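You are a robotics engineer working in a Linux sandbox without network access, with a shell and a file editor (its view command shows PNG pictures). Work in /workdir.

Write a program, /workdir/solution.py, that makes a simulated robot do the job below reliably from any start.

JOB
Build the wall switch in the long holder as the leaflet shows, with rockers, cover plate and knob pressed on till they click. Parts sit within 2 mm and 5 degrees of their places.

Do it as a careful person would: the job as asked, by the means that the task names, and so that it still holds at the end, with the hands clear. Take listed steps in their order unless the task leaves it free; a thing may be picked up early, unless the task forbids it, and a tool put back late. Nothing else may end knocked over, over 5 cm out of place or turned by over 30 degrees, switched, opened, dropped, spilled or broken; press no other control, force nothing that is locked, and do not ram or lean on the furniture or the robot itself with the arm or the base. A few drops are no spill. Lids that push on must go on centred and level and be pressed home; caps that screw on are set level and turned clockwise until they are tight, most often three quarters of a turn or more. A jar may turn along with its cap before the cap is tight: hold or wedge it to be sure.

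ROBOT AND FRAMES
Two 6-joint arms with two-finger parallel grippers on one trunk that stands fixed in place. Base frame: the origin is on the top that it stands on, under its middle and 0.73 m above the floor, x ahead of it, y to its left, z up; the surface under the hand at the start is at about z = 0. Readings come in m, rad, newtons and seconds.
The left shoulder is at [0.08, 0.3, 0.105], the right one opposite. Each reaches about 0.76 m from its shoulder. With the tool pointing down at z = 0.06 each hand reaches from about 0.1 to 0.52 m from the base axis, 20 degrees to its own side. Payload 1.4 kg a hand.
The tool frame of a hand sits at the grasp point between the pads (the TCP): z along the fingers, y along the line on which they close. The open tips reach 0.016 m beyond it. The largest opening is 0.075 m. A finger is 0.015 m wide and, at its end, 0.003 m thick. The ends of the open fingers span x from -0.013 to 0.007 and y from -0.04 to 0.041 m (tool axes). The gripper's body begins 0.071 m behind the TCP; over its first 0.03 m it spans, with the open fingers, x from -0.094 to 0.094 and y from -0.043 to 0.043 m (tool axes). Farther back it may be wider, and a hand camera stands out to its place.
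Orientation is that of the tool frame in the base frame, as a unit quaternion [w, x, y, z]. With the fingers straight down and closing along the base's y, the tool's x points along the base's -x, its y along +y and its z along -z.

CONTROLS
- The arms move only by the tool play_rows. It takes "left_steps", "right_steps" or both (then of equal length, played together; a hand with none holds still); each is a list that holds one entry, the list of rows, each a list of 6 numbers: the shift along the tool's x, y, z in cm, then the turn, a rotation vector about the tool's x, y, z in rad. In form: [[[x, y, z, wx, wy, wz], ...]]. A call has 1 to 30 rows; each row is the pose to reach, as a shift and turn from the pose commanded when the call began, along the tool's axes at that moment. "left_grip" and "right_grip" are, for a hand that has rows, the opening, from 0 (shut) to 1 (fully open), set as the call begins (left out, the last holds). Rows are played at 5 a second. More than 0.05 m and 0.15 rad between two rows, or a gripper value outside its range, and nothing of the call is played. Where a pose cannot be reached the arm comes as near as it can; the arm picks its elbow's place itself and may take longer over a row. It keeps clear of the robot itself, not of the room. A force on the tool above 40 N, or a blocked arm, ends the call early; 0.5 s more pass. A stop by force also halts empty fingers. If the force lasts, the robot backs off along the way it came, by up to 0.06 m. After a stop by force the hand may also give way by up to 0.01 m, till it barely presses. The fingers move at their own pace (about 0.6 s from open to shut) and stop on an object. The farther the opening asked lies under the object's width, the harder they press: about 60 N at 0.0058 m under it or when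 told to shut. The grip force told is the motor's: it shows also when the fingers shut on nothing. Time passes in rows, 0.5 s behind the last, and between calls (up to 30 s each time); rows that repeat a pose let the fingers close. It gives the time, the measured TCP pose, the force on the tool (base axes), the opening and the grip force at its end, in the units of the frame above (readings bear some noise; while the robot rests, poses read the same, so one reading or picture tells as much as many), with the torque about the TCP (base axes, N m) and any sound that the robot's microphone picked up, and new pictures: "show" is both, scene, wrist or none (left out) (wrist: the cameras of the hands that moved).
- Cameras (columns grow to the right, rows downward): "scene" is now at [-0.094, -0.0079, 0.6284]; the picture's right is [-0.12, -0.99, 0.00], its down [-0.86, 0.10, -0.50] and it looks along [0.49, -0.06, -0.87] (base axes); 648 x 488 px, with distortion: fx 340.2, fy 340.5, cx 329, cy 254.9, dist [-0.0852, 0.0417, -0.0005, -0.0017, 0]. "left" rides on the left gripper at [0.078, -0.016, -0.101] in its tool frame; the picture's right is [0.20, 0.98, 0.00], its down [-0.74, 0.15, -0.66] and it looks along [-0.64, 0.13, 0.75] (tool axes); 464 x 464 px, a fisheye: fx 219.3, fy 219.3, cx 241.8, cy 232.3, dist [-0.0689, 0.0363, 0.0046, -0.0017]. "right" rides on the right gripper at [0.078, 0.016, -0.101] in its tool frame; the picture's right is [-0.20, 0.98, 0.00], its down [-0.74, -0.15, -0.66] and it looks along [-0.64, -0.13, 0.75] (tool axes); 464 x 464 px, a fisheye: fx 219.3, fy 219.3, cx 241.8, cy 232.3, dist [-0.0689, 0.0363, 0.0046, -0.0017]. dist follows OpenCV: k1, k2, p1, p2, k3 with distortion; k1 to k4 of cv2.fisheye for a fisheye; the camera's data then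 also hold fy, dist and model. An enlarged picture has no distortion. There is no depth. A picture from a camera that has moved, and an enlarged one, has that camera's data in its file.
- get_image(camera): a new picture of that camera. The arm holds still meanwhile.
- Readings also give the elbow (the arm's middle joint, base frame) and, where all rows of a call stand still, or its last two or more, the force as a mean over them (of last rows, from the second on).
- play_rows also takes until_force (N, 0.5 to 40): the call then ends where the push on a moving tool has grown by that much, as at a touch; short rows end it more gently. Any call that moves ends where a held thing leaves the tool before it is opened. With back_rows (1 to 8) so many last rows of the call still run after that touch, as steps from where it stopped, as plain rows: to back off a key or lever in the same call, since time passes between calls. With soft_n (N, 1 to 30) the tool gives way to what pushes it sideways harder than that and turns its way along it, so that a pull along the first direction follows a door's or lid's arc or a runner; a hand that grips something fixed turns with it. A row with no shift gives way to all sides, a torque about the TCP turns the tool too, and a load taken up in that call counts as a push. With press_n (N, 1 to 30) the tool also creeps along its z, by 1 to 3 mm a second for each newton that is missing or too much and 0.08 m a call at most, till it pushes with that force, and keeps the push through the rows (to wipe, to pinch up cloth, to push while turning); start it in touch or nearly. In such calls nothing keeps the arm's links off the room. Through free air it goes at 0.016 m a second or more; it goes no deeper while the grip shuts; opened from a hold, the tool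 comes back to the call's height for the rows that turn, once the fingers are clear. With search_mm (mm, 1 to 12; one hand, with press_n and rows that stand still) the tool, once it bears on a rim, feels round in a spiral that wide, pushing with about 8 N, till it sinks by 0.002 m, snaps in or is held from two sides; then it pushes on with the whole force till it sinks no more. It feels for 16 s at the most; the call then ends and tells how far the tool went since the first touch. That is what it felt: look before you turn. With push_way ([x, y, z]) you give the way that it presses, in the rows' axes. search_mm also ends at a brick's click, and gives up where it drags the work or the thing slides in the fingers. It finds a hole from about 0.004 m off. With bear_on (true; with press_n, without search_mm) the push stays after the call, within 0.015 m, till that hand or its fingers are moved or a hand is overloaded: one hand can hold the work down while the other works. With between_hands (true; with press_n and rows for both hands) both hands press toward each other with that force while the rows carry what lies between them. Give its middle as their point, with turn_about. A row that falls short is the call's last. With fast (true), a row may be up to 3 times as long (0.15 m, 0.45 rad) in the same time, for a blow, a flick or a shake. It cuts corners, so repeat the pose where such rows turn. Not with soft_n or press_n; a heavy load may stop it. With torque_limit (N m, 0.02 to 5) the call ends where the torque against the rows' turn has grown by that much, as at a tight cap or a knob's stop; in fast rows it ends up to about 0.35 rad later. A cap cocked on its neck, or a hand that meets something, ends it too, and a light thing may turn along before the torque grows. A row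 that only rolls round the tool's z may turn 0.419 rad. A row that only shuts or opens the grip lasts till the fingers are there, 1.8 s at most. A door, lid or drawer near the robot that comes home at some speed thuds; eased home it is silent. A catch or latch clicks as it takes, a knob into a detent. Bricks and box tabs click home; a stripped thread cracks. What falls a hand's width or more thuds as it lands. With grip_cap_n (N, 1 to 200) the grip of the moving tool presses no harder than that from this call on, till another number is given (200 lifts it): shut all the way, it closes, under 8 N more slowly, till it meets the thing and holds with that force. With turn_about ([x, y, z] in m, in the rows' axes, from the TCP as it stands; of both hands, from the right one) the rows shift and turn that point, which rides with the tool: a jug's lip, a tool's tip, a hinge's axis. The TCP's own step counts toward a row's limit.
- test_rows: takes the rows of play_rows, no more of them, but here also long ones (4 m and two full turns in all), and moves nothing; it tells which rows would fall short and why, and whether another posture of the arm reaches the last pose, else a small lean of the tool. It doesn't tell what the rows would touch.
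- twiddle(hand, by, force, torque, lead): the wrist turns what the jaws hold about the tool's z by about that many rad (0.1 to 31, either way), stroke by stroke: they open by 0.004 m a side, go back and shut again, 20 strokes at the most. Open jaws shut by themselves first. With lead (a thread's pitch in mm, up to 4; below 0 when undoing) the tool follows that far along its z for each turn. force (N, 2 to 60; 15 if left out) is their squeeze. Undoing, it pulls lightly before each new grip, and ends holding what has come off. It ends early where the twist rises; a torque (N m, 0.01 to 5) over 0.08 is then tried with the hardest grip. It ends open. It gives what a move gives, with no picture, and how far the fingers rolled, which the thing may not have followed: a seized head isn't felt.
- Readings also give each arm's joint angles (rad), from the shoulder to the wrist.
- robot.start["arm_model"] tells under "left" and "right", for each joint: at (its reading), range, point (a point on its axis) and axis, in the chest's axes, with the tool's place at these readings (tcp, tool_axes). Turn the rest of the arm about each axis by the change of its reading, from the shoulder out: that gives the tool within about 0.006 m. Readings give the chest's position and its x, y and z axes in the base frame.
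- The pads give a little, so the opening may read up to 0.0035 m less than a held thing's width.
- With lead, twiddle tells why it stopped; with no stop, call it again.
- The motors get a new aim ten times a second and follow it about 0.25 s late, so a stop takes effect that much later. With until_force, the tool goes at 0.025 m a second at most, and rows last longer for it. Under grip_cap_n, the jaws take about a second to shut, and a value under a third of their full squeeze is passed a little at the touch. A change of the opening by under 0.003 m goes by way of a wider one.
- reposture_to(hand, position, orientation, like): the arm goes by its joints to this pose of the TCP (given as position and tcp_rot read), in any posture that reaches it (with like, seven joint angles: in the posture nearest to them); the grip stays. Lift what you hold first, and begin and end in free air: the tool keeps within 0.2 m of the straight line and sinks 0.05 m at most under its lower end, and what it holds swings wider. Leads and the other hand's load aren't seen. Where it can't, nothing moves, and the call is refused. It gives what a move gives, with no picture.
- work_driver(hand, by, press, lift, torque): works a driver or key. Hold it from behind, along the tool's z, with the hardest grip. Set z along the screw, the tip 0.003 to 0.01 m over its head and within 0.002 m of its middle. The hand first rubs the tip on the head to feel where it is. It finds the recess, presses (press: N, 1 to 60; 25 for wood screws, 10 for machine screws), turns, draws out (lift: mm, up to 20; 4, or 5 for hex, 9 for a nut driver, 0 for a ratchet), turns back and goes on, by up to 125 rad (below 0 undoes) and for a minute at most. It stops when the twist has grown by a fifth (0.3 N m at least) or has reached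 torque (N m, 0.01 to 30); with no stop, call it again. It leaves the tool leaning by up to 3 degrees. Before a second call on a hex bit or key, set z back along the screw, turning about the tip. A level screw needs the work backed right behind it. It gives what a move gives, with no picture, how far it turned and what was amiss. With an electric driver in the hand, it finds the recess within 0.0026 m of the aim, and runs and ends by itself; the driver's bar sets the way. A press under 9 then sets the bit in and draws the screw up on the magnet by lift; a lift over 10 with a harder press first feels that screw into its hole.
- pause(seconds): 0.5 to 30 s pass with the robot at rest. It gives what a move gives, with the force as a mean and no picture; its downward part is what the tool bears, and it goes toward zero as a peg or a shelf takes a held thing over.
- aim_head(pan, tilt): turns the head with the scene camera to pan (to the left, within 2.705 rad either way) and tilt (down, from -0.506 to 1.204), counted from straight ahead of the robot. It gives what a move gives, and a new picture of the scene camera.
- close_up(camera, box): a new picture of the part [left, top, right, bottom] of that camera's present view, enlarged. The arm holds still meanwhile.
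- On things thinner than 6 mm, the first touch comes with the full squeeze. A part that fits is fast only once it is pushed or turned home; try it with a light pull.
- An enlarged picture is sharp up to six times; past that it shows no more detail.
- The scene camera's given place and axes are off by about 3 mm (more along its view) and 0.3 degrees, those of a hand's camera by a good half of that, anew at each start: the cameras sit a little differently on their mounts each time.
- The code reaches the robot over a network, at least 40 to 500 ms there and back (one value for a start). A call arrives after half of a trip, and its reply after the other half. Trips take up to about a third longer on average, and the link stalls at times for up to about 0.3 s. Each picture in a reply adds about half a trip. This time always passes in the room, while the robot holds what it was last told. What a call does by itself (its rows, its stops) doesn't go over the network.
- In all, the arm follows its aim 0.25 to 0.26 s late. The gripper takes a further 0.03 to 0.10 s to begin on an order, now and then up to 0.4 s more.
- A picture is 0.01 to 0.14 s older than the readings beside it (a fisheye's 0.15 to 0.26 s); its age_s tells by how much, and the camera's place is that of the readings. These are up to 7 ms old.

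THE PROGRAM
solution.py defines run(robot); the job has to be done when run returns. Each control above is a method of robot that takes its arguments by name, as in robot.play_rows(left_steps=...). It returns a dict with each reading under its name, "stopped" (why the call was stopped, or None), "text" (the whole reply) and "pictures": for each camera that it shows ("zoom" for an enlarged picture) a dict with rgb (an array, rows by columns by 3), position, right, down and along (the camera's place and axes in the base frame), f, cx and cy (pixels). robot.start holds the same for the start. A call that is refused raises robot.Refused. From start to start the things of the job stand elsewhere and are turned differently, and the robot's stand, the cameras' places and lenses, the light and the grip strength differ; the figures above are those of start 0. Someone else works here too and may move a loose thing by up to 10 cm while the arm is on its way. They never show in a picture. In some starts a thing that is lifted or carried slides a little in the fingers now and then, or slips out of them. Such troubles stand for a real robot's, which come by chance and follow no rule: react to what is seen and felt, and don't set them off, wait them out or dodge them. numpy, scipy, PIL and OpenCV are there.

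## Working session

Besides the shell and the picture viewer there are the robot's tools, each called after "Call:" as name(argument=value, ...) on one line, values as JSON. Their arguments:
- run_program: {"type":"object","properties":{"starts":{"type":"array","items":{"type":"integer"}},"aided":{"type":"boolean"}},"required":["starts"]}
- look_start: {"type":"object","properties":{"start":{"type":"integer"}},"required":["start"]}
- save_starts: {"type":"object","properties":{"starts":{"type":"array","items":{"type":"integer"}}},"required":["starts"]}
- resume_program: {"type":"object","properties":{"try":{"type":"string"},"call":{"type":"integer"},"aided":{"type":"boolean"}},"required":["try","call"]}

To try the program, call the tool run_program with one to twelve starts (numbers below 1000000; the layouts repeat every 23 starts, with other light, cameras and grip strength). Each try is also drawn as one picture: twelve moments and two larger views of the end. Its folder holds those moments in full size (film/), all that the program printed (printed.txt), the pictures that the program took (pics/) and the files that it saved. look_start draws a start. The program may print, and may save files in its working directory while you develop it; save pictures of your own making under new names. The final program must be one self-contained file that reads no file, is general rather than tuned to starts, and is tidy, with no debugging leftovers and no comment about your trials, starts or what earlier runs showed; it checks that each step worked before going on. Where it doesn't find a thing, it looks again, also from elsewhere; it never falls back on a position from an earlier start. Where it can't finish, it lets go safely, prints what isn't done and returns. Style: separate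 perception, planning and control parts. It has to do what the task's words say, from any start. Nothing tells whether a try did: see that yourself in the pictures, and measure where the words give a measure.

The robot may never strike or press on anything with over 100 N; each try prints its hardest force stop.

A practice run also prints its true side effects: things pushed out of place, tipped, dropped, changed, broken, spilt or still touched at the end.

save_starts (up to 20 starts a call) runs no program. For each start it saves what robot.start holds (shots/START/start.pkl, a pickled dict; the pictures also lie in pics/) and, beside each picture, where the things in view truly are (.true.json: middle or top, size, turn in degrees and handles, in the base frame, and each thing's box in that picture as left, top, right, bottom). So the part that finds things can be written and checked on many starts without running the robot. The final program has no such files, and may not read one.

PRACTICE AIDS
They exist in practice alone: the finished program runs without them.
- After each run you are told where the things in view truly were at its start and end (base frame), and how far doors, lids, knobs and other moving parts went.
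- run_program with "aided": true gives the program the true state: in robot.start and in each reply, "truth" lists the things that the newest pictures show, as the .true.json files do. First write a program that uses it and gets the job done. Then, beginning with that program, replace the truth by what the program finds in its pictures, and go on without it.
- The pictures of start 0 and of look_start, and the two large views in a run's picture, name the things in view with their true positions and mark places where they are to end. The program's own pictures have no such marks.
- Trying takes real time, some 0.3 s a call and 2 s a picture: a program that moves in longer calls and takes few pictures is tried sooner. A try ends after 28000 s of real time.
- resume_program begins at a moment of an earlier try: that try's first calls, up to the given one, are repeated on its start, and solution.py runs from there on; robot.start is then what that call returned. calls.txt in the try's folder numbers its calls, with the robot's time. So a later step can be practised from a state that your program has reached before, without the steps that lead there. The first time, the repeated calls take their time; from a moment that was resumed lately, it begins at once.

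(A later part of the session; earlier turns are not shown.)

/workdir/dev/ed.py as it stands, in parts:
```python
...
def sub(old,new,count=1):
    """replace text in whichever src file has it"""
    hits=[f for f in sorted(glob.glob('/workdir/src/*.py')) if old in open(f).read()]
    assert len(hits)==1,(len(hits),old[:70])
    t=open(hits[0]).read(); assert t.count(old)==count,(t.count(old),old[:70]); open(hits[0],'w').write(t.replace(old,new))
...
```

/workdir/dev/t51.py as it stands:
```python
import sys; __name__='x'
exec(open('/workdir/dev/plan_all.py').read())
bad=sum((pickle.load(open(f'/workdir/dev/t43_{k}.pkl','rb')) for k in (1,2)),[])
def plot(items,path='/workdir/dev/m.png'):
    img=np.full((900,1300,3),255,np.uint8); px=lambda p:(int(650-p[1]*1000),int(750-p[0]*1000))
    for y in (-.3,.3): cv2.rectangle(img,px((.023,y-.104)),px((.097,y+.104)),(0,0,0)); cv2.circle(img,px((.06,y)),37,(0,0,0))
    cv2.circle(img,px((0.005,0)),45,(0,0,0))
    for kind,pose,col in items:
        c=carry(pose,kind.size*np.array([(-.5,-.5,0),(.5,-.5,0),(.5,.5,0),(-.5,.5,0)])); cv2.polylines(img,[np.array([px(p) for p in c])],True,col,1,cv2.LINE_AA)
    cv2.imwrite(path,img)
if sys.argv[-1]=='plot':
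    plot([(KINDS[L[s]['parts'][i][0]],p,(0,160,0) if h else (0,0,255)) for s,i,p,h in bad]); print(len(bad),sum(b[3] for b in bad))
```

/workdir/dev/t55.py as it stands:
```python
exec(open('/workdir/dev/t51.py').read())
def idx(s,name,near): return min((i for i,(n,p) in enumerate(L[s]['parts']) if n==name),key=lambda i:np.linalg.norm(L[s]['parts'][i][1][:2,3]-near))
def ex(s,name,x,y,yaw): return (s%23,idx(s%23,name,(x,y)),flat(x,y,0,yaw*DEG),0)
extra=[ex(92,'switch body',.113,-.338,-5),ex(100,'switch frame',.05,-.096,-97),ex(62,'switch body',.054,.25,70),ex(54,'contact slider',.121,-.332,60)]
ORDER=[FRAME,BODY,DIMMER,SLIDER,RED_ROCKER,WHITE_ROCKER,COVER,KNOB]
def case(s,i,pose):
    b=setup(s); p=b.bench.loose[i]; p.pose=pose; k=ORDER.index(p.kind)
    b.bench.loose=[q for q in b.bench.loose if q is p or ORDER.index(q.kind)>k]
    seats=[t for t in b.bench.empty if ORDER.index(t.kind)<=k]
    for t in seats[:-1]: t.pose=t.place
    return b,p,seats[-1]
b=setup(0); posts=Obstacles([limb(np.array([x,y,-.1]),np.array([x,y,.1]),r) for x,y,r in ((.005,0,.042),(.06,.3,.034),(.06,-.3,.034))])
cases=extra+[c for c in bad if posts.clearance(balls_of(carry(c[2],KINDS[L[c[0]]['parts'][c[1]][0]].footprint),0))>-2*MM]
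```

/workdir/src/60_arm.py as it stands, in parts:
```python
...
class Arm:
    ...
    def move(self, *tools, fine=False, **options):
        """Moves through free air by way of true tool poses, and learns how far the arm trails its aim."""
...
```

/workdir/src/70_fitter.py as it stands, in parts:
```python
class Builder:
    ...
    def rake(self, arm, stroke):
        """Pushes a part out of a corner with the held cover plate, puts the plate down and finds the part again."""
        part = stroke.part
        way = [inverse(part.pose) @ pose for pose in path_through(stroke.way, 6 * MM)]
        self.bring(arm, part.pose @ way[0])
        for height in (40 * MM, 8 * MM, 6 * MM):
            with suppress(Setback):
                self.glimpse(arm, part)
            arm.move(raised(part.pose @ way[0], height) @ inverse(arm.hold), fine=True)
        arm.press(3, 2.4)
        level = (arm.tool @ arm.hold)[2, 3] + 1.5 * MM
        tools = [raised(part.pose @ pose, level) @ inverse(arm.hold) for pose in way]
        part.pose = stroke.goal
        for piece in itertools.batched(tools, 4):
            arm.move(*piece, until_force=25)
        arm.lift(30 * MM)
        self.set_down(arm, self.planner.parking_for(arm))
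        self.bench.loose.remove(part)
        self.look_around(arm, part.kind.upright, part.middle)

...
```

```bash
cd /workdir && cat dev/ed.py dev/t56.py dev/p_rake.py dev/build.py && cat dev/hooks.py
```

```text
import glob
def sub(old,new,count=1):
    """replace text in whichever src file has it"""
    hits=[f for f in sorted(glob.glob('/workdir/src/*.py')) if old in open(f).read()]
    assert len(hits)==1,(len(hits),old[:70])
    t=open(hits[0]).read(); assert t.count(old)==count,(t.count(old),old[:70]); open(hits[0],'w').write(t.replace(old,new))
def between(start,end,new):
    """replace from start up to (not including) end"""
    hits=[f for f in sorted(glob.glob('/workdir/src/*.py')) if start in open(f).read()]
    assert len(hits)==1,(len(hits),start)
    t=open(hits[0]).read(); assert t.count(start)==1,start; i=t.index(start); j=t.index(end,i+1) if end else len(t)
    open(hits[0],'w').write(t[:i]+new+t[j:])
exec(open('/workdir/dev/t55.py').read())
for n in (range(int(sys.argv[1]),len(cases),2) if len(sys.argv)==2 else map(int,sys.argv[1:])):
    s,i,pose,h=cases[n]
    b,p,seat=case(s,i,pose); P=b.planner; t=time.time()
    out=f'{n} L{s} {p.kind.name[-6:]} {(pose[:2,3]*1000).round()}'
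    for k in range(4):
        leg=P.next_leg(seat); out+=' | '+legtext(leg)
        if leg is None or leg.part is p: break
        if leg.stroke:
            st=leg.stroke
            out+=f' blade {inverse(leg.grasp)[0,3]*1000:.0f} in cover {(carry(inverse(st.way[1]),p.middle)[:2]*1000).round()} to {(st.goal[:2,3]*1000).round()} sc {st.cost:.1f}'; break
        leg.part.pose=leg.spot
    print(out,f'({time.time()-t:.0f}s)',flush=True)
def _peek(s,r,*a,**k):
    if s.held is COVER and G.get("raking") and G.get("tag")=="rake":
        reply=s.rig.call('close_up',camera=s.side,box=[0,0,463,463]); v=View(reply['pictures']['zoom']); canvas(v); dump(v)
        T=[(t['name'][-5:],t['centre'],t['yaw'],t['tilt']) for t in G['S'].truth if t['name']=='cover plate' or t['name']==G['raking'].part.kind.name and t['centre'][0]<.22]
        log('    peek',o6(s.tool@s.hold@flat(z=.004)).round(1),s.reading('wrist_force'),T)
hook(Arm,'move',_peek); hook(Arm,'press',_peek)
hook(Builder,'rake',lambda s,r,*a:G.update(raking=None),lambda s,a,st:G.update(raking=st))
_fill=Builder.fill
def fill(s,seat):
    _fill(s,seat); raise Setback('enough')
Builder.fill=fill
"""python build.py [final|debug] -> solution.py"""
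import glob,sys
parts=[open(f).read().strip('\n') for f in sorted(glob.glob('/workdir/src/*.py'))]
text='\n\n\n'.join(parts)+'\n'
mode=sys.argv[1] if len(sys.argv)>1 else 'debug'
if mode!='final':
    text+=f'\n\nimport sys; sys.path.insert(0,"/workdir/dev")\nexec(compile(open("/workdir/dev/hooks.py").read(),"hooks.py","exec"))\nOPT={dict(a.split("=",1) for a in sys.argv[2:])!r}\n'
open('/workdir/solution.py','w').write(text); print(mode,text.count('\n'),'lines')
# debugging hooks, exec'd at the end of the program's namespace
import pickle, time, os, functools, traceback
np.set_printoptions(precision=2, suppress=True, linewidth=220)
STD=('clock','left_','right_','chest','head','left joints','right joints')
G={}
def o6(T):
    o=offset_of(T) if np.ndim(T)==2 else T; return np.r_[o[:3]*1000,o[3:]/DEG]
def log(*a): print(G['S'].n,G['S'].last['clock'],*a,file=G['log'],flush=True)
class Spy:
    def __init__(s,robot):
        s._r=robot; s.start=robot.start; s.Refused=robot.Refused; s.n=0; s.last=robot.start; s.truth={}; s.rec=open('rec.pkl','wb'); os.makedirs('dbg',exist_ok=True); s.f=open('calls.log','w')
    def __getattr__(s,name):
        if name.startswith('__'): raise AttributeError(name)
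        def call(**kw):
            try: r=getattr(s._r,name)(**kw)
            finally: s.n+=1
            if 'left_position' in r: s.last=r
            if r.get('truth'): s.truth=r['truth']
            extra=[l for l in r['text'].split('\n') if not l.startswith(STD)] if name not in('close_up','get_image') else []
            a={k:(f"{len(v[0])}x{np.round(v[0][-1],2).tolist()}" if k.endswith('steps') else np.round(v,2).tolist() if not isinstance(v,str) else v) for k,v in kw.items()}
            h='left' if 'left_steps' in kw else 'right' if 'right_steps' in kw else None
            print(s.n,s.last['clock'],name,a,(r[h+'_position'],r[h+'_wrist_force'],r[h+'_grip_width'],r[h+'_joint angles']) if h and name=='play_rows' else '',extra,file=s.f,flush=True)
            if (extra or r.get('stopped')) and name=='play_rows': log('   #',r.get('stopped') or '',' | '.join(extra)[:200])
            return r
        return call
def draw(view,shape,pose,screens,img):
    t=trace(view,shape,pose,screens)
    if len(t.index):
        for p,b in zip(t.pixels,match_edges(view,t,1.0)[1]): cv2.circle(img,(int(round(p[0]*8)),int(round(p[1]*8))),6,(0,255,0) if b>0.5 else (255,0,255),-1,cv2.LINE_AA,3)
    return img
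def dump(view): cv2.imwrite(f"dbg/{G['S'].n:03d}.jpg",cv2.putText(view.dbg.copy(),str(G['S'].n),(3,14),0,.5,(255,255,0))[...,::-1],[1,80])
def canvas(view):
    if not hasattr(view,'dbg'): view.dbg=view.rgb.copy()
    return view.dbg
NAMES={id(k.shape):k.name for k in (HOLDER,FRAME,BODY,DIMMER,SLIDER,RED_ROCKER,COVER,KNOB)}; NAMES[id(LEAFLET)]='leaflet'
_seek=seek_shape
def seek_shape(view,shape,exp,sure,reach,screens=(),*a,**k):
    f=_seek(view,shape,exp,sure,reach,screens,*a,**k); G.setdefault('sup',[]).append(round(float(f.support),2)); G['fit']=f; G['view']=view
    draw(view,shape,f.pose,screens,canvas(view)); dump(view)
    what=[(NAMES.get(id(m[0])),m[1]) for m in shape.members] if isinstance(shape,Group) else NAMES.get(id(shape),'fingers')
    pickle.dump(dict(n=G['S'].n,tag=G.get('tag'),what=what,exp=exp,sure=sure,reach=reach,screens=[(s.planes.astype('f4'),m) for s,m in screens],a=a,pose=f.pose,info=f.information,support=f.support,cam=view.pose,
        read={k:v for k,v in G['S'].last.items() if k.startswith(('left_','right_'))}),G['S'].rec); G['S'].rec.flush()
    return f
_find=find_parts
def find_parts(view,kinds,*a,**k):
    t=time.process_time(); r=_find(view,kinds,*a,**k); canvas(view)
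    for p in r: draw(view,p.kind.shape,inverse(view.pose)@p.pose,(),view.dbg)
    dump(view); log('   find',[brief(p) for p in r][:6]); return r
_tum=find_tumbled
def find_tumbled(view,kind,point,half,others,screens,*a,**k):
    t=time.process_time(); r=_tum(view,kind,point,half,others,screens,*a,**k); canvas(view); os.makedirs('tum',exist_ok=True)
    pickle.dump(dict(view={k:v for k,v in view.__dict__.items() if k not in('tone','dbg')},kind=kind.name,point=point,half=half,others=[(o.kind.name,stances(o.kind.upright).index(o.kind),o.pose) for o in others.things],screens=[(s.planes,m) for s,m in screens],truth=G['S'].truth),open(f"tum/{G['S'].n:03d}.pkl",'wb'))
    if r: draw(view,r.kind.shape,inverse(view.pose)@r.pose,(),view.dbg)
    dump(view)
    if r or view.width<500: log('   tumbled','hand' if view.width<500 else 'head',r and brief(r),r and 'merit %.0f'%r.merit,'%.0fs'%(time.process_time()-t))
    return r
def st(k): return ('','/side','/inv','/end')[stances(k.upright).index(k)]
def brief(p): return f"{p.kind.name.split()[-1] if 'rocker' not in p.kind.name else p.kind.upright.name[:3]}{st(p.kind)} {p.pose[0,3]*1000:.0f},{p.pose[1,3]*1000:.0f}{',%.0f'%(yaw_of(p.pose)/DEG) if p.kind.righted else ''}{' z%.0f t%.0f'%(p.pose[2,3]*1000,tilt_of(p.pose)/DEG) if p.perched else ''} {p.support:.2f}"
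def sups(): return G.pop('sup',[])
def hook(cls,name,after=None,before=None):
    if not hasattr(cls,name): return
    f=getattr(cls,name)
    def g(s,*a,**k):
        if before: before(s,*a,**k)
        old=G.get('tag'); G['tag']=name
        try: r=f(s,*a,**k)
        except Setback as e:
            if not getattr(e,'told',0): log('!! SETBACK in',name,':',e,sups()); e.told=1
            raise
        finally: G['tag']=old
        if after: after(s,r,*a,**k)
        return r
    setattr(cls,name,g)
def legtext(l): return 'None' if l is None else f"{l.arm.side} {brief(l.part)} turn {yaw_of(l.grasp)/DEG:.0f} lean {np.arcsin(-l.grasp[2,0])/DEG:.0f} cant {np.arcsin(l.grasp[2,1])/DEG:.0f} open {l.opening*1000:.0f} cost {l.cost:.1f}"+(f" RELAY {o6(l.spot)[[0,1,5]].round()}" if l.spot is not None else '')+(f" STROKE {[o6(w)[[0,1,5]].round().astype(int).tolist() for w in l.stroke.way]} blade {inverse(l.grasp)[0,3]*1000:.0f} part to {o6(l.stroke.goal)[[0,1]].round()} cost {l.stroke.cost:.1f}" if l.stroke else '')
class Pk(pickle.Pickler):
    def persistent_id(s,o):
        if isinstance(o,Spy): return 'spy'
        if isinstance(o,Kind): return 'Kstances(%s)[%d]'%(next(n for n,v in globals().items() if v is o.upright),stances(o.upright).index(o))
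        if isinstance(o,type) and globals().get(o.__name__) is o and o.__module__==Spy.__module__: return 'K'+o.__name__
class Up(pickle.Unpickler):
    def persistent_load(s,i): return G['S'] if i=='spy' else eval(i[1:])
def save(b):
    os.makedirs('state',exist_ok=True)
    for v in b.rig.lenses.values(): v.__dict__.pop('dbg',None)
    keep={k:(v.rgb,v.tone) for k,v in b.rig.lenses.items()}
    for v in b.rig.lenses.values(): v.rgb=v.tone=None
    r=b.rig.readings; b.rig.readings=None
    try: Pk(open(f"state/{G['S'].n}.pkl",'wb')).dump(b)
    finally:
        b.rig.readings=r
        for k,v in b.rig.lenses.items(): v.rgb,v.tone=keep[k]
def truth_of(kind,near):
    T=[t for t in G['S'].truth if t['name']==kind.name]
    return min(((t['centre'],t['yaw'],t['tilt']) for t in T),key=lambda t:np.linalg.norm(t[0]-near[:3,3]),default='')
err=lambda a:o6(a.error.offset(a.angles)).round(1)
hook(Arm,'find_fingers',lambda s,r:log('fingers',s.side,r,s.mount[:3,3]*1000,sups()))
hook(Scout,'find_holder',lambda s,r:log('holder',o6(r)[[0,1,5]]))
hook(Scout,'find_leaflet',lambda s,r,h:log('leaflet',o6(inverse(h)@r)[[0,1,5]],sups()))
hook(Scout,'scan_from_head',lambda s,r,b,*a:log('HEAD SCAN',len(b.loose),[brief(p) for p in b.loose],'missing',[k.name for k in b.missing]))
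hook(Builder,'search',lambda s,r,*a:log('SEARCHED',len(s.bench.loose),'missing',[k.name for k in s.bench.missing]))
hook(Builder,'fill',before=lambda s,seat:(log('==',s.bench.seats.index(seat),seat.kind.name),save(s)))
hook(Builder,'recover',before=lambda s:save(s))
hook(Planner,'next_leg',lambda s,r,seat:log('LEG',legtext(r),'%.1fs'%(time.process_time()-G['t'])),lambda *a:G.update(t=time.process_time()))
hook(Planner,'rest_pose',lambda s,r,a:log('rest',a.side,r[:3,3]))
hook(Builder,'wake',lambda s,r,a:G.get('sup') and log('wake',a.side,'err',err(a),sups()))
hook(Builder,'locate',lambda s,r,a,p,*_:log('  locate',sups(),'miss',o6(inverse(p.pose)@a.tool@inverse(G['leg'].grasp)).round(1),'moved',o6(inverse(G['p0'])@p.pose)[[0,1,5]].round(1),'jump',o6(inverse(G['t0'])@a.tool).round(1)),lambda s,a,p,*_:G.update(t0=a.tool,p0=p.pose))
hook(Builder,'fetch',lambda s,r,l:log('  got',round(l.arm.opening*1000,1),'hold',o6(l.grasp@l.arm.hold).round(1),'err',err(l.arm)),lambda s,l:G.update(leg=l))
hook(Builder,'watch',lambda s,r,l,seat,**k:log('  watch',G['tag'],sups(),'miss',o6(r).round(1),'hold',o6(l.grasp@l.arm.hold).round(1),'jump',o6(inverse(G['t0'])@l.arm.tool).round(1),'Fz',l.arm.reading('wrist_force')[2]),lambda s,l,seat,**k:G.update(t0=l.arm.tool))
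hook(Builder,'push_home',lambda s,r,l,seat,*_:log('  PUSH',seat.kind.name,r))
hook(Builder,'inspect',lambda s,r,a,seat:log('  CONFIRM' if r is not None else '  UNSEEN',seat.kind.name,sups(),o6(r).round(1) if r is not None else '',truth_of(seat.kind,seat.place)))
hook(Builder,'confirm')
hook(Builder,'rake',lambda s,r,*a:log('  RAKED'))
hook(Builder,'glimpse',lambda s,r,a,p:a.held and log('  glimpse',r,sups(),'jump',o6(inverse(G['t1'])@a.tool).round(1)),lambda s,a,p:G.update(t1=a.tool))
hook(Arm,'press',lambda s,r,*a,**k:G.get('tag')=='rake' and log('  touch',o6(s.tool@s.hold).round(1)))
hook(Builder,'hunt',lambda s,r,k,p:log('HUNTED',[brief(q) for q in s.bench.loose if q.kind.upright is k][-1:],'truth',[(t['centre'],t['yaw'],t['tilt']) for t in G['S'].truth if t['name']==k.name]))
hook(Planner,'parking_for',lambda s,r,a:log('  park',st(a.held),o6(r).round(),'lean %.0f'%(lean_of(r@inverse(a.hold))/DEG)))
hook(Builder,'bring',lambda s,r,a,p:log('  bring',sups(),'hold',o6(G['leg'].grasp@a.hold).round(1) if 'leg' in G else ''))
for _n in ('line_up','insert','set_down','advance','survey','finish','grab','look_around','reconsider'): hook(Builder,_n)
hook(Builder,'set_down',lambda s,r,*a:log('  set down',sups()))
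def _route(s,arm,goal,margin,_r=Planner.route):
    t=time.process_time(); r=_r(s,arm,goal,margin); t=time.process_time()-t
    if r is None or t>1: log('   route',arm.side,goal[:3,3],margin,r and len(r),'%.1fs'%t)
    return r
Planner.route=_route
_run=run
def run(robot):
    G['S']=S=Spy(robot); G['log']=open('log.txt','w'); t=time.time()
    if 'state' in OPT:
        S.n=int(os.path.basename(OPT['state'])[:-4]); old=Up(open(OPT['state'],'rb')).load(); old.rig.readings=S.start; old.bench.__dict__.setdefault("unseen",[]); old.bench.__dict__.setdefault("patience",2)
        Builder.__init__=lambda s,r:s.__dict__.update(old.__dict__); Builder.survey=lambda s:setattr(s,'planner',Planner(s.bench,s.arms))
    if 'patch' in OPT: exec(open(OPT['patch']).read(),globals())
    try: _run(S)
    except BaseException: log('CRASH',traceback.format_exc()); raise
    log('END real %.0f cpu %.0f'%(time.time()-t,time.process_time()))
```

```bash
cd /workdir && cat src/60_arm.py src/65_scout.py src/55_steps.py
```

```text
# ======================================================================================
# Control
# ======================================================================================

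class Rig:
    """The robot's latest readings, the clicks that it has heard, and its cameras."""

    def __init__(self, robot):
        self.robot = robot
        self.readings = robot.start
        self.lenses = {name: View(picture) for name, picture in robot.start["pictures"].items()}
        self.clicks = 0

    def call(self, control, **arguments):
        try:
            return getattr(self.robot, control)(**arguments)
        except self.robot.Refused as refusal:
            raise Setback(f"{control} was refused: {refusal}") from refusal

    def act(self, control, **arguments):
        self.readings = self.call(control, **arguments)
        self.clicks += bool(re.search(r"heard:.*(snap|click)", self.readings["text"]))
        return self.readings

    def aim_head(self, point):
        """Turns the scene camera toward a point."""
        x, y, z = point - self.lenses["scene"].pose[:3, 3]
        reply = self.act("aim_head", pan=float(np.clip(np.arctan2(y, x), -1.5, 1.5)),
                         tilt=float(min(np.arctan2(-z, np.hypot(x, y)), 1.2)))
        self.lenses["scene"] = View(reply["pictures"]["scene"])

    def close_up(self, camera, points):
        """An enlarged picture round points given in the camera's axes."""
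        lens = self.lenses[camera]
        pixels = np.clip(lens.pixels(points), 0, (lens.width, lens.height))
        low, high = np.floor(pixels.min(axis=0)), np.ceil(pixels.max(axis=0))
        if (high - low).min() < 16:
            raise Setback(f"the {camera} camera does not look that way")
        return View(self.call("close_up", camera=camera, box=[int(n) for n in (*low, *high)])["pictures"]["zoom"])


class Arm:
    """One arm, moved in true poses: its readings corrected by what its camera has seen."""

    def __init__(self, rig, side):
        self.rig, self.side = rig, side
        start = rig.robot.start
        chest = rigid(np.array(start["chest axes"]).T, start["chest position"])
        self.linkage = Linkage(start["arm_model"][side], chest)
        self.error = ReadingError(self.linkage, self.angles)
        self.mount = inverse(self.read_pose) @ rig.lenses[side].pose
        self.command = self.read_pose    # what the motors will read once they have followed their aim
        self.command_known = False
        self.calibrated = False
        self.fingers_support = 0.7       # how clearly the fingers were seen when the mount was measured
        self.held = None                 # the kind of part in the fingers
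        self.hold = None                 # its pose in the tool's axes

    def reading(self, name):
        return self.rig.readings[f"{self.side}_{name}"]

    @property
    def angles(self):
        return np.array(self.reading("joint angles"))[Linkage.JOINTS]

    @property
    def opening(self):
        return self.reading("grip_width")

    @property
    def read_pose(self):
        w, x, y, z = self.reading("tcp_rot")
        return rigid(Rotation.from_quat([x, y, z, w]).as_matrix(), self.reading("position"))

    @property
    def tool(self):
        return nudged(self.read_pose, self.error.offset(self.angles))

    @property
    def camera(self):
        return self.tool @ self.mount

    @property
    def load(self):
        """The corners of the held part in the tool's axes."""
        return carry(self.hold, self.held.corners) if self.held else ()

    def limbs(self, angles, radius):
        """Solids round the arm's straight pieces, from the foot to the fingers."""
        tool, joints, _ = self.linkage.forward(angles)
        chain = [*joints[:5], *carry(tool, [(-0.044, 0, -0.06), self.mount[:3, 3], (0, 0, -0.03)])]
        return [limb(start, end, radius) for start, end in zip(chain, chain[1:])]

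    def slack(self, tool):
        return self.linkage.slack(self.error.as_read(tool))

    def play(self, poses, opening=None, **options):
        """Plays one row for each of these read poses, in as few calls as the robot allows."""
        if opening is not None:
            options[f"{self.side}_grip"] = float(np.clip(opening / WIDEST, 0, 1))
        while poses:
            offsets = (offset_of(inverse(self.command) @ pose) for pose in poses[:30])
            rows = [(offset * (100, 100, 100, 1, 1, 1)).tolist()
                    for offset in itertools.takewhile(lambda offset: np.linalg.norm(offset[3:]) < 2.9, offsets)]
            reply = self.rig.act("play_rows", **{f"{self.side}_steps": [rows]}, **options)
            self.error.follow(self.angles)
            self.command, poses = poses[len(rows) - 1], poses[len(rows):]
            short = "out of reach" in reply["text"] and np.linalg.norm((self.command - self.read_pose)[:3, 3]) > 15 * MM
            if reply["stopped"] or short or "leant on" in reply["text"]:
                self.command, self.command_known = self.read_pose, False
                raise Setback(f"the {self.side} arm was stopped: {reply['stopped'] or 'it has no room there'}")

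    def run_up(self, goal):
        """A read pose above a read goal from which every joint comes in one way, so that friction acts alike."""
        above = raised(goal, 9 * MM)
        angles = self.linkage.angles_for(above)
        if angles is None:
            return goal
        rates = self.linkage.rates(angles)
        swing = 0.028
        foot_turn = -swing * (rates[:3, 4] @ rates[:3, 0]) / (rates[:3, 0] @ rates[:3, 0])
        return nudged(above, rates @ (foot_turn, 0, 0, 0, swing, 0.03))

    def move(self, *tools, fine=False, **options):
        """Moves through free air by way of true tool poses, and learns how far the arm trails its aim."""
        *stations, goal = [self.linkage.eased(self.error.as_read(tool)) for tool in tools]
        poses = [self.command]
        for station in stations + [self.run_up(goal) if fine else goal]:
            poses += steps_between(poses[-1], station, 40 * MM, 0.145)
        if fine:
            poses += poses[-1:] + steps_between(poses[-1], goal, 2 * MM, 0.145)
        trust = 0.6 if self.command_known and np.linalg.norm((goal - self.command)[:3, 3]) < 35 * MM else 1.0
        try:
            self.play(poses[1:] + [goal], **options)
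        except Setback:
            self.back_off(poses)
            raise
        self.command, self.command_known = nudged(goal, trust * offset_of(inverse(goal) @ self.read_pose)), fine

    def back_off(self, way):
        """Goes back a little along the read poses of a way on which the arm was stopped."""
        here = self.read_pose
        distances = [np.linalg.norm(offset_of(inverse(here) @ pose) * (1, 1, 1, 0.1, 0.1, 0.1)) for pose in way]
        passed = [way[k] for k in range(np.argmin(distances)) if k == 0 or distances[k] > 30 * MM]
        if passed:
            with suppress(Setback):
                self.play(steps_between(here, passed[-1], 10 * MM, 0.1))

    def lift(self, height):
        self.command = self.command if self.command_known else self.read_pose
        self.move(*steps_between(self.tool, raised(self.tool, height), 12 * MM, 1.0))

    def press(self, force, seconds, **options):
        """Creeps straight down till the hand pushes with a force."""
        down = self.tool[:3, :3].T @ -UP
        self.command_known = False
        self.play([self.command] * int(5 * seconds), press_n=force, push_way=down.tolist(), **options)
        self.command = self.read_pose
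        self.error.loosen()

    def grip(self, opening):
        self.play([self.command], opening)

    def screens(self, margin=1.0 * MM):
        """What of the hand stands in its camera's way."""
        return [(solid.moved(inverse(self.mount)), margin) for solid in hand_solids(self.opening)]

    def close_up(self, point, radius):
        """An enlarged picture of a ball round a true point."""
        middle = carry(inverse(self.camera), point)
        view = self.rig.close_up(self.side, middle + radius * np.vstack([np.eye(3)[:2], -np.eye(3)[:2]]))
        view.pose = self.camera
        return view

    def find_fingers(self):
        """Measures where the camera sits relative to the fingertips."""
        view = self.close_up(carry(self.tool, (0, 0, 5 * MM)), 50 * MM)
        sureness = sureness_of(3 * MM, 3 * MM, 0.15 * DEG, 0.15 * DEG)
        fit = seek_shape(view, fingers_shape(self.opening), inverse(self.mount), sureness, 6 * MM)
        if fit.support > self.fingers_support:
            self.mount, self.fingers_support = inverse(fit.pose), fit.support

    def sight(self, view, shape, pose, spread, screens=(), least=0.7):
        """Finds a resting thing in a picture and corrects the hand's pose by it.

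        Returns the thing's pose, moved by its share of the mismatch, or None if it is not there.
        """
        tool_in_thing = inverse(pose) @ self.tool
        before = self.error.spread_at(tool_in_thing) + spread
        expected = inverse(self.camera) @ pose
        shift, yaw = np.sqrt(np.trace(before[:3, :3])), np.sqrt(before[5, 5])
        variants = [(0, 0, z, 0, 0, turn) for z in ((0, -4 * MM, 4 * MM) if before[2, 2] > (3 * MM) ** 2 else (0,))
                    for turn in ((0, -3.5 * DEG, 3.5 * DEG) if yaw > 1.5 * DEG else (0,))]
        sureness, screens = np.linalg.inv(before), [*self.screens(), *screens]
        fit = seek_shape(view, shape, expected, sureness, 2 * MM + 2.5 * shift, screens, variants)
        if 0.4 < fit.support < 0.9:
            fit = best_nearby(view, shape, fit, expected, sureness, screens)
        if fit.support < least:
            return None
        surprise = offset_of(inverse(expected) @ fit.pose)
        self.error.correct(tool_in_thing, surprise, before, np.linalg.inv(sureness + fit.information))
        view.pose = self.camera
        return nudged(pose, spread @ np.linalg.solve(before, surprise))

    def holds(self):
        """Whether the fingers still stand as wide as the part that they took."""
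        return self.held is not None and abs(self.opening + MM - width_of(self.held, inverse(self.hold))) < 3.5 * MM

    def find_hold(self, view, hiding=(), shaded=False):
        """Measures how the held part sits in the fingers; it may have slid or swung between them."""
        squared = between_pads(self.held, self.hold)
        expected = inverse(self.mount) @ squared
        pivot = inverse(squared) @ rigid(shift=(0, 0, TIP - 4 * MM))
        to_part = transfer(pivot)
        firm, loose = (np.linalg.inv(to_part @ np.diag(np.square(spreads)) @ to_part.T) for spreads in (
            (0.2 * MM, 0.3 * MM, 0.3 * MM, 0.5 * DEG, 0.7 * DEG, 0.5 * DEG),
            (1.2 * MM, 0.4 * MM, 2.5 * MM, 0.8 * DEG, 6 * DEG, 0.6 * DEG)))
        screens = self.screens(0.3 * MM) + [(solid.moved(inverse(self.camera)), 0.0) for solid in hiding]
        slop = 0.3 * MM
        best = fit_shape(view, self.held.shape, expected, firm, None, screens, (2.5, 2, 1.5, 1, 1, 1), slop)
        searches = ((0,), 4 * MM, 0.04), (range(-20, 21, 4), 8 * MM, 0.1), (range(-46, 47, 4), 12 * MM, 0.15)
        for swings, reach, lead in searches[:1] if shaded else searches:
            variants = [offset_of(pivot @ rigid((0, swing * DEG, 0)) @ inverse(pivot)) for swing in swings]
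            fit = seek_shape(view, self.held.shape, expected, loose, reach, screens, variants, slop=slop)
            if self.held.large:
                fit = best_nearby(view, self.held.shape, fit, expected, loose, screens)
            best = fit if fit.support > best.support + lead else best
            if best.support > 0.8:
                break
        if best.support < (0.45 if shaded else 0.62):
            raise Setback(f"the {self.held.name} cannot be made out in the fingers")
        self.hold = self.mount @ best.pose

    def lower_hold(self, drop):
        """Takes in that the held part is so much lower than it looked, and so farther along the line of sight."""
        ray = (self.hold - self.mount)[:3, 3]
        self.hold = rigid(shift=-ray * drop / (self.tool[2, :3] @ ray)) @ self.hold
class Scout:
    """Points the cameras at the bench to find the holder, the leaflet and the loose parts."""

    TILE = 0.23

    def __init__(self, rig, arms):
        self.rig, self.arms = rig, arms

    def scene_view(self, middle, half, height=20 * MM):
        """An enlarged scene picture of a square on the bench; the head turns if it has to."""
        corners = box_corners((-half, -half, 0), (half, half, height)) + (*middle[:2], 0)
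        lens = self.rig.lenses["scene"]
        inner = 0.3 * corners + 0.7 * corners.mean(axis=0)
        if not lens.shows(lens.pixels(carry(inverse(lens.pose), inner))).all():
            self.rig.aim_head(corners.mean(axis=0))
        return self.rig.close_up("scene", carry(inverse(self.rig.lenses["scene"].pose), corners))

    def screens(self, view):
        return [(solid.moved(inverse(view.pose)), 0.0) for arm in self.arms for solid in arm.limbs(arm.angles, 0.04)]

    def find_large(self, overview, kind):
        """The best sighting of a large thing: guessed from an overview and confirmed close up."""
        found = []
        for guess in find_parts(overview, [kind], (0.25, 0), 0.6, least=0.4)[:4]:
            middle, half = guess.pose[:2, 3], kind.radius + 20 * MM
            view = self.scene_view(middle, half)
            found += find_parts(view, [kind], middle, half, self.screens(view))
            if any(part.support > 0.8 for part in found):
                break
        return max(found, key=lambda part: part.support, default=None)

    def find_holder(self):
        """The holder's pose, with its label toward the robot."""
        for aside in (0, 0.25, -0.25):
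            self.rig.aim_head(np.array([0.26, aside, 0]))
            holder = self.find_large(self.rig.lenses["scene"], HOLDER)
            if holder:
                return holder.pose @ flat(yaw=np.pi * (holder.pose[0, 1] < 0))
        raise Setback("the holder was not found")

    def find_leaflet(self, holder):
        """The pose of the leaflet, which stands somewhere behind the holder."""
        behind = holder @ flat(0.02, 0.18)
        middle = carry(behind, (0, 0.07, 0.1))
        sureness = sureness_of(0.1, 1 * MM, 0.2 * DEG, 0.3)
        variants = [(0, y, 0, 0, 0, yaw * DEG) for y in (-0.04, 0, 0.04) for yaw in np.arange(-12, 12.1, 1.5)]
        for half in (0.28, 0.36):
            view = self.scene_view(middle, half, 0.22)
            screens = self.screens(view)
            rough = seek_shape(view, LEAFLET, inverse(view.pose) @ behind, sureness, 0.12, screens, variants, tries=8)
            columns = [seek_shape(view, LEAFLET, rough.pose @ flat(0.134 * column), sureness, 0.015, screens)
                       for column in (-1, 0, 1)]
            fit = max(columns, key=lambda fit: fit.support * fit.share)
            if fit.support > 0.5:
                return grounded(view, fit.pose)
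            self.rig.aim_head(middle)
        raise Setback("the leaflet was not found")

    def scan_from_head(self, bench):
        """Lists the loose parts that the scene camera shows."""
        kinds = bench.needed
        self.rig.aim_head(carry(bench.holder, (0, -0.06, 0)))
        overview = self.rig.lenses["scene"]
        found = [part for kind in kinds if kind.large and (part := self.find_large(overview, kind))]
        for step in itertools.product(np.arange(-2, 3), np.arange(-2.5, 3)):
            middle = carry(bench.holder, (0, -0.03, 0))[:2] + self.TILE * np.array(step)
            if bench.covers(middle, 0.3 * self.TILE):
                half = self.TILE / 2 + 25 * MM
                found += find_parts(self.scene_view(middle, half), [k for k in kinds if not k.large], middle, half)
        bench.note(found)

    def suspects(self, bench, kind, point, ring, tries):
        """What may be a fallen part in one ring of squares round a point, the likeliest first."""
        half, found = 50 * MM + kind.radius, []
        for step in itertools.product(range(-ring, ring + 1), repeat=2):
            middle = np.array([*(point[:2] + 0.1 * np.array(step)), 20 * MM])
            if max(1, *np.abs(step)) == ring and bench.covers(middle, 0.07):
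                view = self.scene_view(middle, half, 40 * MM)
                found.append(find_tumbled(view, kind, middle, half, bench, self.screens(view), tries, least=22))
        return distinct(filter(None, found), merit_of)

    @staticmethod
    def examine(bench, arm, kind, point):
        """How a part near a point lies, as a hand's camera shows it; None if it shows none."""
        half = kind.radius + 30 * MM
        view, eye = arm.close_up(point, half), arm.camera[:3, 3]
        points = [eye + (point - eye) * (eye[2] - height) / (eye[2] - point[2]) for height in (10 * MM, 35 * MM)]
        found = [find_tumbled(view, kind, point, half, bench, arm.screens(), 300, least=35) for point in points]
        return max(filter(None, found), key=merit_of, default=None)

    @staticmethod
    def scan_from_hand(bench, arm, kinds, steps=((0, 0),)):
        """Looks for parts in squares round the spot under a hand's camera; whether one more was found."""
        known = sum(map(bench.spare, kinds))
        rivals = [kind for kind in LOOK_ALIKES if kind in bench.needed and set(kinds) & set(LOOK_ALIKES)]
        for ahead, aside in steps:
            middle = carry(arm.tool, (0.05 + 0.1 * ahead, 0.11 * aside, 0)) * (1, 1, 0)
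            view = arm.close_up(middle, 0.14)
            bench.note(find_parts(view, list(dict.fromkeys(kinds + rivals)), middle, 0.15, arm.screens()))
            if sum(map(bench.spare, kinds)) > known:
                return True
        return False
@dataclass(eq=False)
class Seat:
    """One step of the leaflet: a kind of part, and its place on the part that takes it."""
    kind: Kind
    base: object                # the seat of the part that takes it
    x_mm: float
    z_mm: float
    pose: np.ndarray = None     # where the part sits, once it is in

    @property
    def place(self):
        return self.base.pose @ flat(self.x_mm * MM, 0, self.z_mm * MM)

    @property
    def stack(self):
        """The seats from the holder up to this one."""
        return (self.base.stack if self.base else []) + [self]


def is_home(miss):
    """Whether a part that is six numbers off its place counts as sitting in it."""
    return np.abs(miss[:3]).max() < 1.6 * MM and np.abs(miss[3:]).max() < 4 * DEG


def leaflet_steps(holder_pose):
    """The holder and then the thirteen parts in the leaflet's order; x runs right as seen from the label."""
    holder = Seat(HOLDER, None, 0, 0, holder_pose)
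    frame = Seat(FRAME, holder, 0, 11)
    modules = [Seat(kind, frame, (bay - 1.5) * BAY_PITCH, 3) for bay, kind in enumerate((BODY, BODY, BODY, DIMMER))]
    sliders = [Seat(SLIDER, body, 0, 14) for body in modules[:3]]
    rockers = [Seat(kind, slider, 0, 5) for kind, slider in zip((RED_ROCKER, WHITE_ROCKER, WHITE_ROCKER), sliders)]
    return [holder, frame, *modules, *sliders, *rockers, Seat(COVER, frame, 0, 12), Seat(KNOB, modules[3], 0, 20)]


class Bench:
    """What is known to stand on the bench.  Its constants are in the holder's axes."""

    WORK_AREA = np.array([(-0.46, -0.34), (0.45, 0.28)])
    KEEP_OUT = {"wall": ((-2, 0.42, -1), (2, 1, 2)), "sill": ((-0.16, 0.36, 0.18), (2, 1, 0.34)),
                "shelf": ((-2, -2, -1), (-0.64, 1, 2)), "other kit": ((0.53, -0.2, 0), (2, 1, 0.11)),
                "other leaflet": ((0.5, 0.19, 0), (2, 1, 0.28))}

    def __init__(self, holder, leaflet):
        self.holder, self.leaflet = holder, leaflet
        self.seats = leaflet_steps(holder)
        self.loose = []
        self.unseen = []    # the sightings that a hand came for and did not find
        self.patience = 2   # how often that may happen at one spot
        self.furniture = [Solid(box_corners(*box)).moved(holder) for box in self.KEEP_OUT.values()]
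        self.board = LEAFLET.solids[0].moved(leaflet)

    @property
    def next_mat(self):
        """The solid within which the flat parts of the other kit lie."""
        return Solid(box_corners((0.425, -0.09, 0), (2, 1, 0.02))).moved(self.holder)

    @property
    def filled(self):
        return [seat for seat in self.seats if seat.pose is not None]

    @property
    def empty(self):
        return [seat for seat in self.seats if seat.pose is None]

    @property
    def things(self):
        return self.loose + self.filled

    @property
    def assembly(self):
        """The solids of the holder and of the parts in it."""
        return [solid for seat in self.filled for solid in seat.kind.solids(seat.pose)]

    @property
    def needed(self):
        return list(dict.fromkeys(seat.kind for seat in self.empty))

    @property
    def missing(self):
        return [kind for kind in self.needed if self.spare(kind) < 0]

    def spare(self, kind):
        """How many more parts of a kind have been found than are still to be fitted."""
        return sum(part.kind.upright is kind for part in self.loose) - sum(seat.kind is kind for seat in self.empty)

    def stock(self, kind):
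        """The loose parts of a kind to choose from: one that lies on the work, else the clearest sightings."""
        parts = sorted((part for part in self.loose if part.kind.upright is kind), key=lambda part: -part.support)
        return [part for part in parts if part.perched] or parts[:[s.kind for s in self.empty].count(kind)]

    def covers(self, point, margin=0.0):
        """Whether a point lies in the work area, grown by a margin."""
        spot = carry(inverse(self.holder), (*point[:2], 0))[:2]
        return (spot > self.WORK_AREA[0] - margin).all() and (spot < self.WORK_AREA[1] + margin).all()

    def refutes(self, part):
        """Whether the hands have looked for this sighting in vain too often to believe in it."""
        return sum(old.kind is part.kind and same_spot(old, part) for old in self.unseen) >= self.patience

    def note(self, sightings):
        """Takes in parts that were seen.  Where a part suits two kinds nearly as well, the kit's numbers decide."""
        taken = Obstacles([self.board, *HOLDER.solids(self.holder)])
        fresh = [part for part in sightings if self.covers(part.pose[:3, 3]) and not self.refutes(part)
                 and taken.clearance(balls_of([part.pose[:3, 3] + 5 * MM * UP], 0)) > 0]
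        for old, new in itertools.product(self.unseen + self.loose, fresh):
            if old.kind is new.kind and same_spot(old, new):
                new.failed_grasps = old.failed_grasps
        self.loose = distinct(fresh + [old for old in self.loose
                                       if not any(new.kind is old.kind.upright and overlap(old, new) for new in fresh)])
        swaps = [(old.support - new.support, old, new) for old in self.loose for new in fresh if same_spot(old, new)]
        for loss, old, new in sorted(swaps, key=lambda swap: swap[0]):
            if loss < 0.15 and old in self.loose and self.spare(new.kind) < 0 < self.spare(old.kind.upright):
                self.loose[self.loose.index(old)] = new

    @contextmanager
    def lacking(self, part):
        """The bench as if a loose part had been taken away."""
        self.loose.remove(part)
        try:
            yield
        finally:
            self.loose.append(part)

    def solids(self, without=()):
        """Everything that an arm has to keep clear of, but for the given parts and seats."""
        things = [thing for thing in self.things if thing not in without]
        return [*self.furniture, self.board.grown(6 * MM),
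                *(solid for thing in things for solid in thing.kind.solids(thing.pose))]
```

```bash
cd /workdir && export OMP_NUM_THREADS=1 OPENBLAS_NUM_THREADS=1 && python - <<'E'
exec(open('dev/ed.py').read())
sub("""        part.pose = stroke.goal
        for piece in itertools.batched(tools, 4):
            arm.move(*piece, until_force=25)
""","""        for piece in itertools.batched(tools, 4):
            arm.move(*piece, until_force=25)
        part.pose = stroke.goal
""")
E
cat dev/t55.py | head -40; python dev/build.py final
(timeout 500 python dev/t56.py 0 1 > /tmp/a.txt 2>&1 &); timeout 500 python dev/t56.py 3 2 > /tmp/b.txt 2>&1; sleep 5; cat /tmp/a.txt /tmp/b.txt
```

```text
exec(open('/workdir/dev/t51.py').read())
def idx(s,name,near): return min((i for i,(n,p) in enumerate(L[s]['parts']) if n==name),key=lambda i:np.linalg.norm(L[s]['parts'][i][1][:2,3]-near))
def ex(s,name,x,y,yaw): return (s%23,idx(s%23,name,(x,y)),flat(x,y,0,yaw*DEG),0)
extra=[ex(92,'switch body',.113,-.338,-5),ex(100,'switch frame',.05,-.096,-97),ex(62,'switch body',.054,.25,70),ex(54,'contact slider',.121,-.332,60)]
ORDER=[FRAME,BODY,DIMMER,SLIDER,RED_ROCKER,WHITE_ROCKER,COVER,KNOB]
def case(s,i,pose):
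    b=setup(s); p=b.bench.loose[i]; p.pose=pose; k=ORDER.index(p.kind)
    b.bench.loose=[q for q in b.bench.loose if q is p or ORDER.index(q.kind)>k]
    seats=[t for t in b.bench.empty if ORDER.index(t.kind)<=k]
    for t in seats[:-1]: t.pose=t.place
    return b,p,seats[-1]
b=setup(0); posts=Obstacles([limb(np.array([x,y,-.1]),np.array([x,y,.1]),r) for x,y,r in ((.005,0,.042),(.06,.3,.034),(.06,-.3,.034))])
cases=extra+[c for c in bad if posts.clearance(balls_of(carry(c[2],KINDS[L[c[0]]['parts'][c[1]][0]].footprint),0))>-2*MM]
final 2490 lines
0 L0 h body [ 113. -338.] | r rocker@211,-345 t90 ln-0 o39 c0.0 RELAY[ 200. -100.   30.] | NONE (161s)
1 L8  frame [ 50. -96.] | r  frame@50,-96 t0 ln-0 o70 c13.7 RELAY[ 140.  -80. -120.] (9s)
3 L8 slider [ 121. -332.] | r  plate@136,164 t180 ln-12 o75 c0.2 blade 50 in cover [-50. -52.] to [ 121. -482.] sc 9.5 (52s)
2 L16 h body [ 54. 250.] | l rocker@98,94 t0 ln-0 o56 c0.0 RELAY[220. 240. 180.] | l rocker@180,153 t180 ln-0 o56 c0.0 RELAY[200. 160.   0.] | NONE (289s)
```

```bash
cd /workdir && grep -h "LEG\|peek\|RAKED" runs/030_start92/log.txt | cut -c1-260 | head -40; cat dev/t51.py | head -30; grep -n "footprint" -A8 src/25_kit.py | head -30
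```

```text
221 388.8 LEG right whi 208,-341 0.94 turn 90 lean -0 cant 0 open 39 cost 0.0 RELAY [ 160. -120.   90.] 46.1s
239 455.1 LEG right plate 180,-0 1.00 turn 180 lean -12 cant 0 open 75 cost 1.1 STROKE [[207, -280, -5], [177, -278, -5], [170, -346, -5], [200, -349, -5]] blade 50 part to [ 110. -391.] cost 7.2 53.2s
250 512.0     peek [ 208.5 -281.6   87.3   -0.2    0.5   -4.8] [1.5, -0.8, 0.4] [(' body', [0.113, -0.338, 0.01], -5.0, 0), ('plate', [0.216, -0.285, 0.088], -6.0, 1)]
254 516.2     peek [ 207.2 -278.4   45.3   -0.2   -0.3   -6.2] [0.2, -0.8, 0.7] [(' body', [0.113, -0.338, 0.01], -5.0, 0), ('plate', [0.21, -0.283, 0.046], -7.0, 1)]
257 519.6     peek [ 206.1 -280.6   12.3    0.     0.1   -4.9] [-0.3, 0.1, 0.9] [(' body', [0.113, -0.338, 0.01], -5.0, 0), ('plate', [0.209, -0.285, 0.012], -5.0, 1)]
260 523.1     peek [ 205.6 -279.9    8.8    0.1    0.2   -5.4] [-1.7, 0.9, 0.2] [(' body', [0.113, -0.338, 0.01], -5.0, 0), ('plate', [0.208, -0.284, 0.009], -6.0, 2)]
262 526.7     peek [ 205.5 -279.9    6.2    0.2    0.4   -5.4] [1.1, 0.4, 4.4] [(' body', [0.113, -0.338, 0.01], -5.0, 0), ('plate', [0.208, -0.285, 0.006], -6.0, 2)]
264 529.0     peek [ 188.8 -278.9    7.5    0.1   -0.2   -4.7] [1.7, -0.1, -0.9] [(' body', [0.113, -0.338, 0.01], -5.0, 0), ('plate', [0.191, -0.284, 0.007], -5.0, 1)]
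266 531.4     peek [ 175.4 -287.3    7.     0.2   -0.2   -6.2] [1.6, 0.4, -0.5] [(' body', [0.113, -0.338, 0.01], -5.0, 0), ('plate', [0.178, -0.291, 0.007], -7.0, 1)]
268 533.7     peek [ 174.7 -312.3    7.8    0.2   -0.1   -5.3] [0.2, 0.3, -0.5] [(' body', [0.111, -0.359, 0.01], -6.0, 0), ('plate', [0.178, -0.315, 0.008], -6.0, 1)]
270 536.0     peek [ 172.7 -335.     8.3   -0.2   -0.2   -5.2] [-2.2, 0.2, 0.2] [(' body', [0.109, -0.382, 0.01], -6.0, 0), ('plate', [0.176, -0.338, 0.009], -6.0, 1)]
272 538.3     peek [ 181.3 -348.     8.6   -0.2   -0.2   -5.2] [-2.4, 1.3, -1.0] [(' body', [0.108, -0.394, 0.01], -7.0, 0), ('plate', [0.184, -0.351, 0.009], -6.0, 1)]
274 540.5     peek [ 199.9 -349.3    8.    -0.1    0.2   -4.9] [-2.3, 0.7, -0.2] [(' body', [0.108, -0.394, 0.01], -8.0, 0), ('plate', [0.203, -0.354, 0.008], -5.0, 2)]
276 542.5     peek [ 199.2 -349.4   38.    -0.1    0.5   -4.9] [0.1, 0.0, -1.7] [(' body', [0.108, -0.394, 0.01], -8.0, 0), ('plate', [0.202, -0.353, 0.038], -5.0, 2)]
278 549.9     peek [160.  -40.9  89.3   0.1  -0.2   0.2] [-2.1, -2.0, -0.8] [(' body', [0.108, -0.394, 0.01], -8.0, 0), ('plate', [0.165, -0.045, 0.089], 0.0, 1)]
281 552.3     peek [161.9 -39.9  24.9   0.    0.1  -0.1] [-0.4, 0.5, 0.6] [(' body', [0.108, -0.394, 0.01], -8.0, 0), ('plate', [0.167, -0.043, 0.025], -1.0, 1)]
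283 553.9     peek [160.7 -40.4  10.7   0.1   0.1  -0.1] [0.8, -0.4, 1.4] [(' body', [0.108, -0.394, 0.01], -8.0, 0), ('plate', [0.166, -0.044, 0.01], -1.0, 1)]
285 557.5     peek [159.7 -40.3   6.2   0.4   0.4  -0.1] [0.6, 1.8, 4.8] [(' body', [0.108, -0.394, 0.01], -8.0, 0), ('plate', [0.166, -0.044, 0.006], -1.0, 2)]
294 563.5   RAKED
294 563.5 LEG None 0.0s
321 606.1 LEG right body 107,-392 0.93 turn 1 lean -12 cant 7 open 56 cost 10.0 RELAY [220.  40.   0.] 6.9s
327 626.1 LEG right body 107,-392 0.93 turn 4 lean -32 cant 7 open 56 cost 13.8 RELAY [200.  40. 120.] 6.6s
342 660.5 LEG right body 198,44 1.00 turn 180 lean -0 cant 0 open 56 cost 0.0 0.2s
import sys; __name__='x'
exec(open('/workdir/dev/plan_all.py').read())
bad=sum((pickle.load(open(f'/workdir/dev/t43_{k}.pkl','rb')) for k in (1,2)),[])
def plot(items,path='/workdir/dev/m.png'):
    img=np.full((900,1300,3),255,np.uint8); px=lambda p:(int(650-p[1]*1000),int(750-p[0]*1000))
    for y in (-.3,.3): cv2.rectangle(img,px((.023,y-.104)),px((.097,y+.104)),(0,0,0)); cv2.circle(img,px((.06,y)),37,(0,0,0))
    cv2.circle(img,px((0.005,0)),45,(0,0,0))
    for kind,pose,col in items:
        c=carry(pose,kind.size*np.array([(-.5,-.5,0),(.5,-.5,0),(.5,.5,0),(-.5,.5,0)])); cv2.polylines(img,[np.array([px(p) for p in c])],True,col,1,cv2.LINE_AA)
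    cv2.imwrite(path,img)
if sys.argv[-1]=='plot':
    plot([(KINDS[L[s]['parts'][i][0]],p,(0,160,0) if h else (0,0,255)) for s,i,p,h in bad]); print(len(bad),sum(b[3] for b in bad))
140:    def footprint(self):
141-        """Points spread over the ground that the part covers."""
142-        xs, ys = np.linspace(-0.5, 0.5, 11 if self.large else 3), np.linspace(-0.5, 0.5, 5)
143-        return np.array([(x * self.size[0], y * self.size[1], 2 * MM) for x in xs for y in ys])
144-
145-    def solids(self, pose):
146-        return [solid.moved(pose) for solid in self.shape.solids]
147-
148-
```

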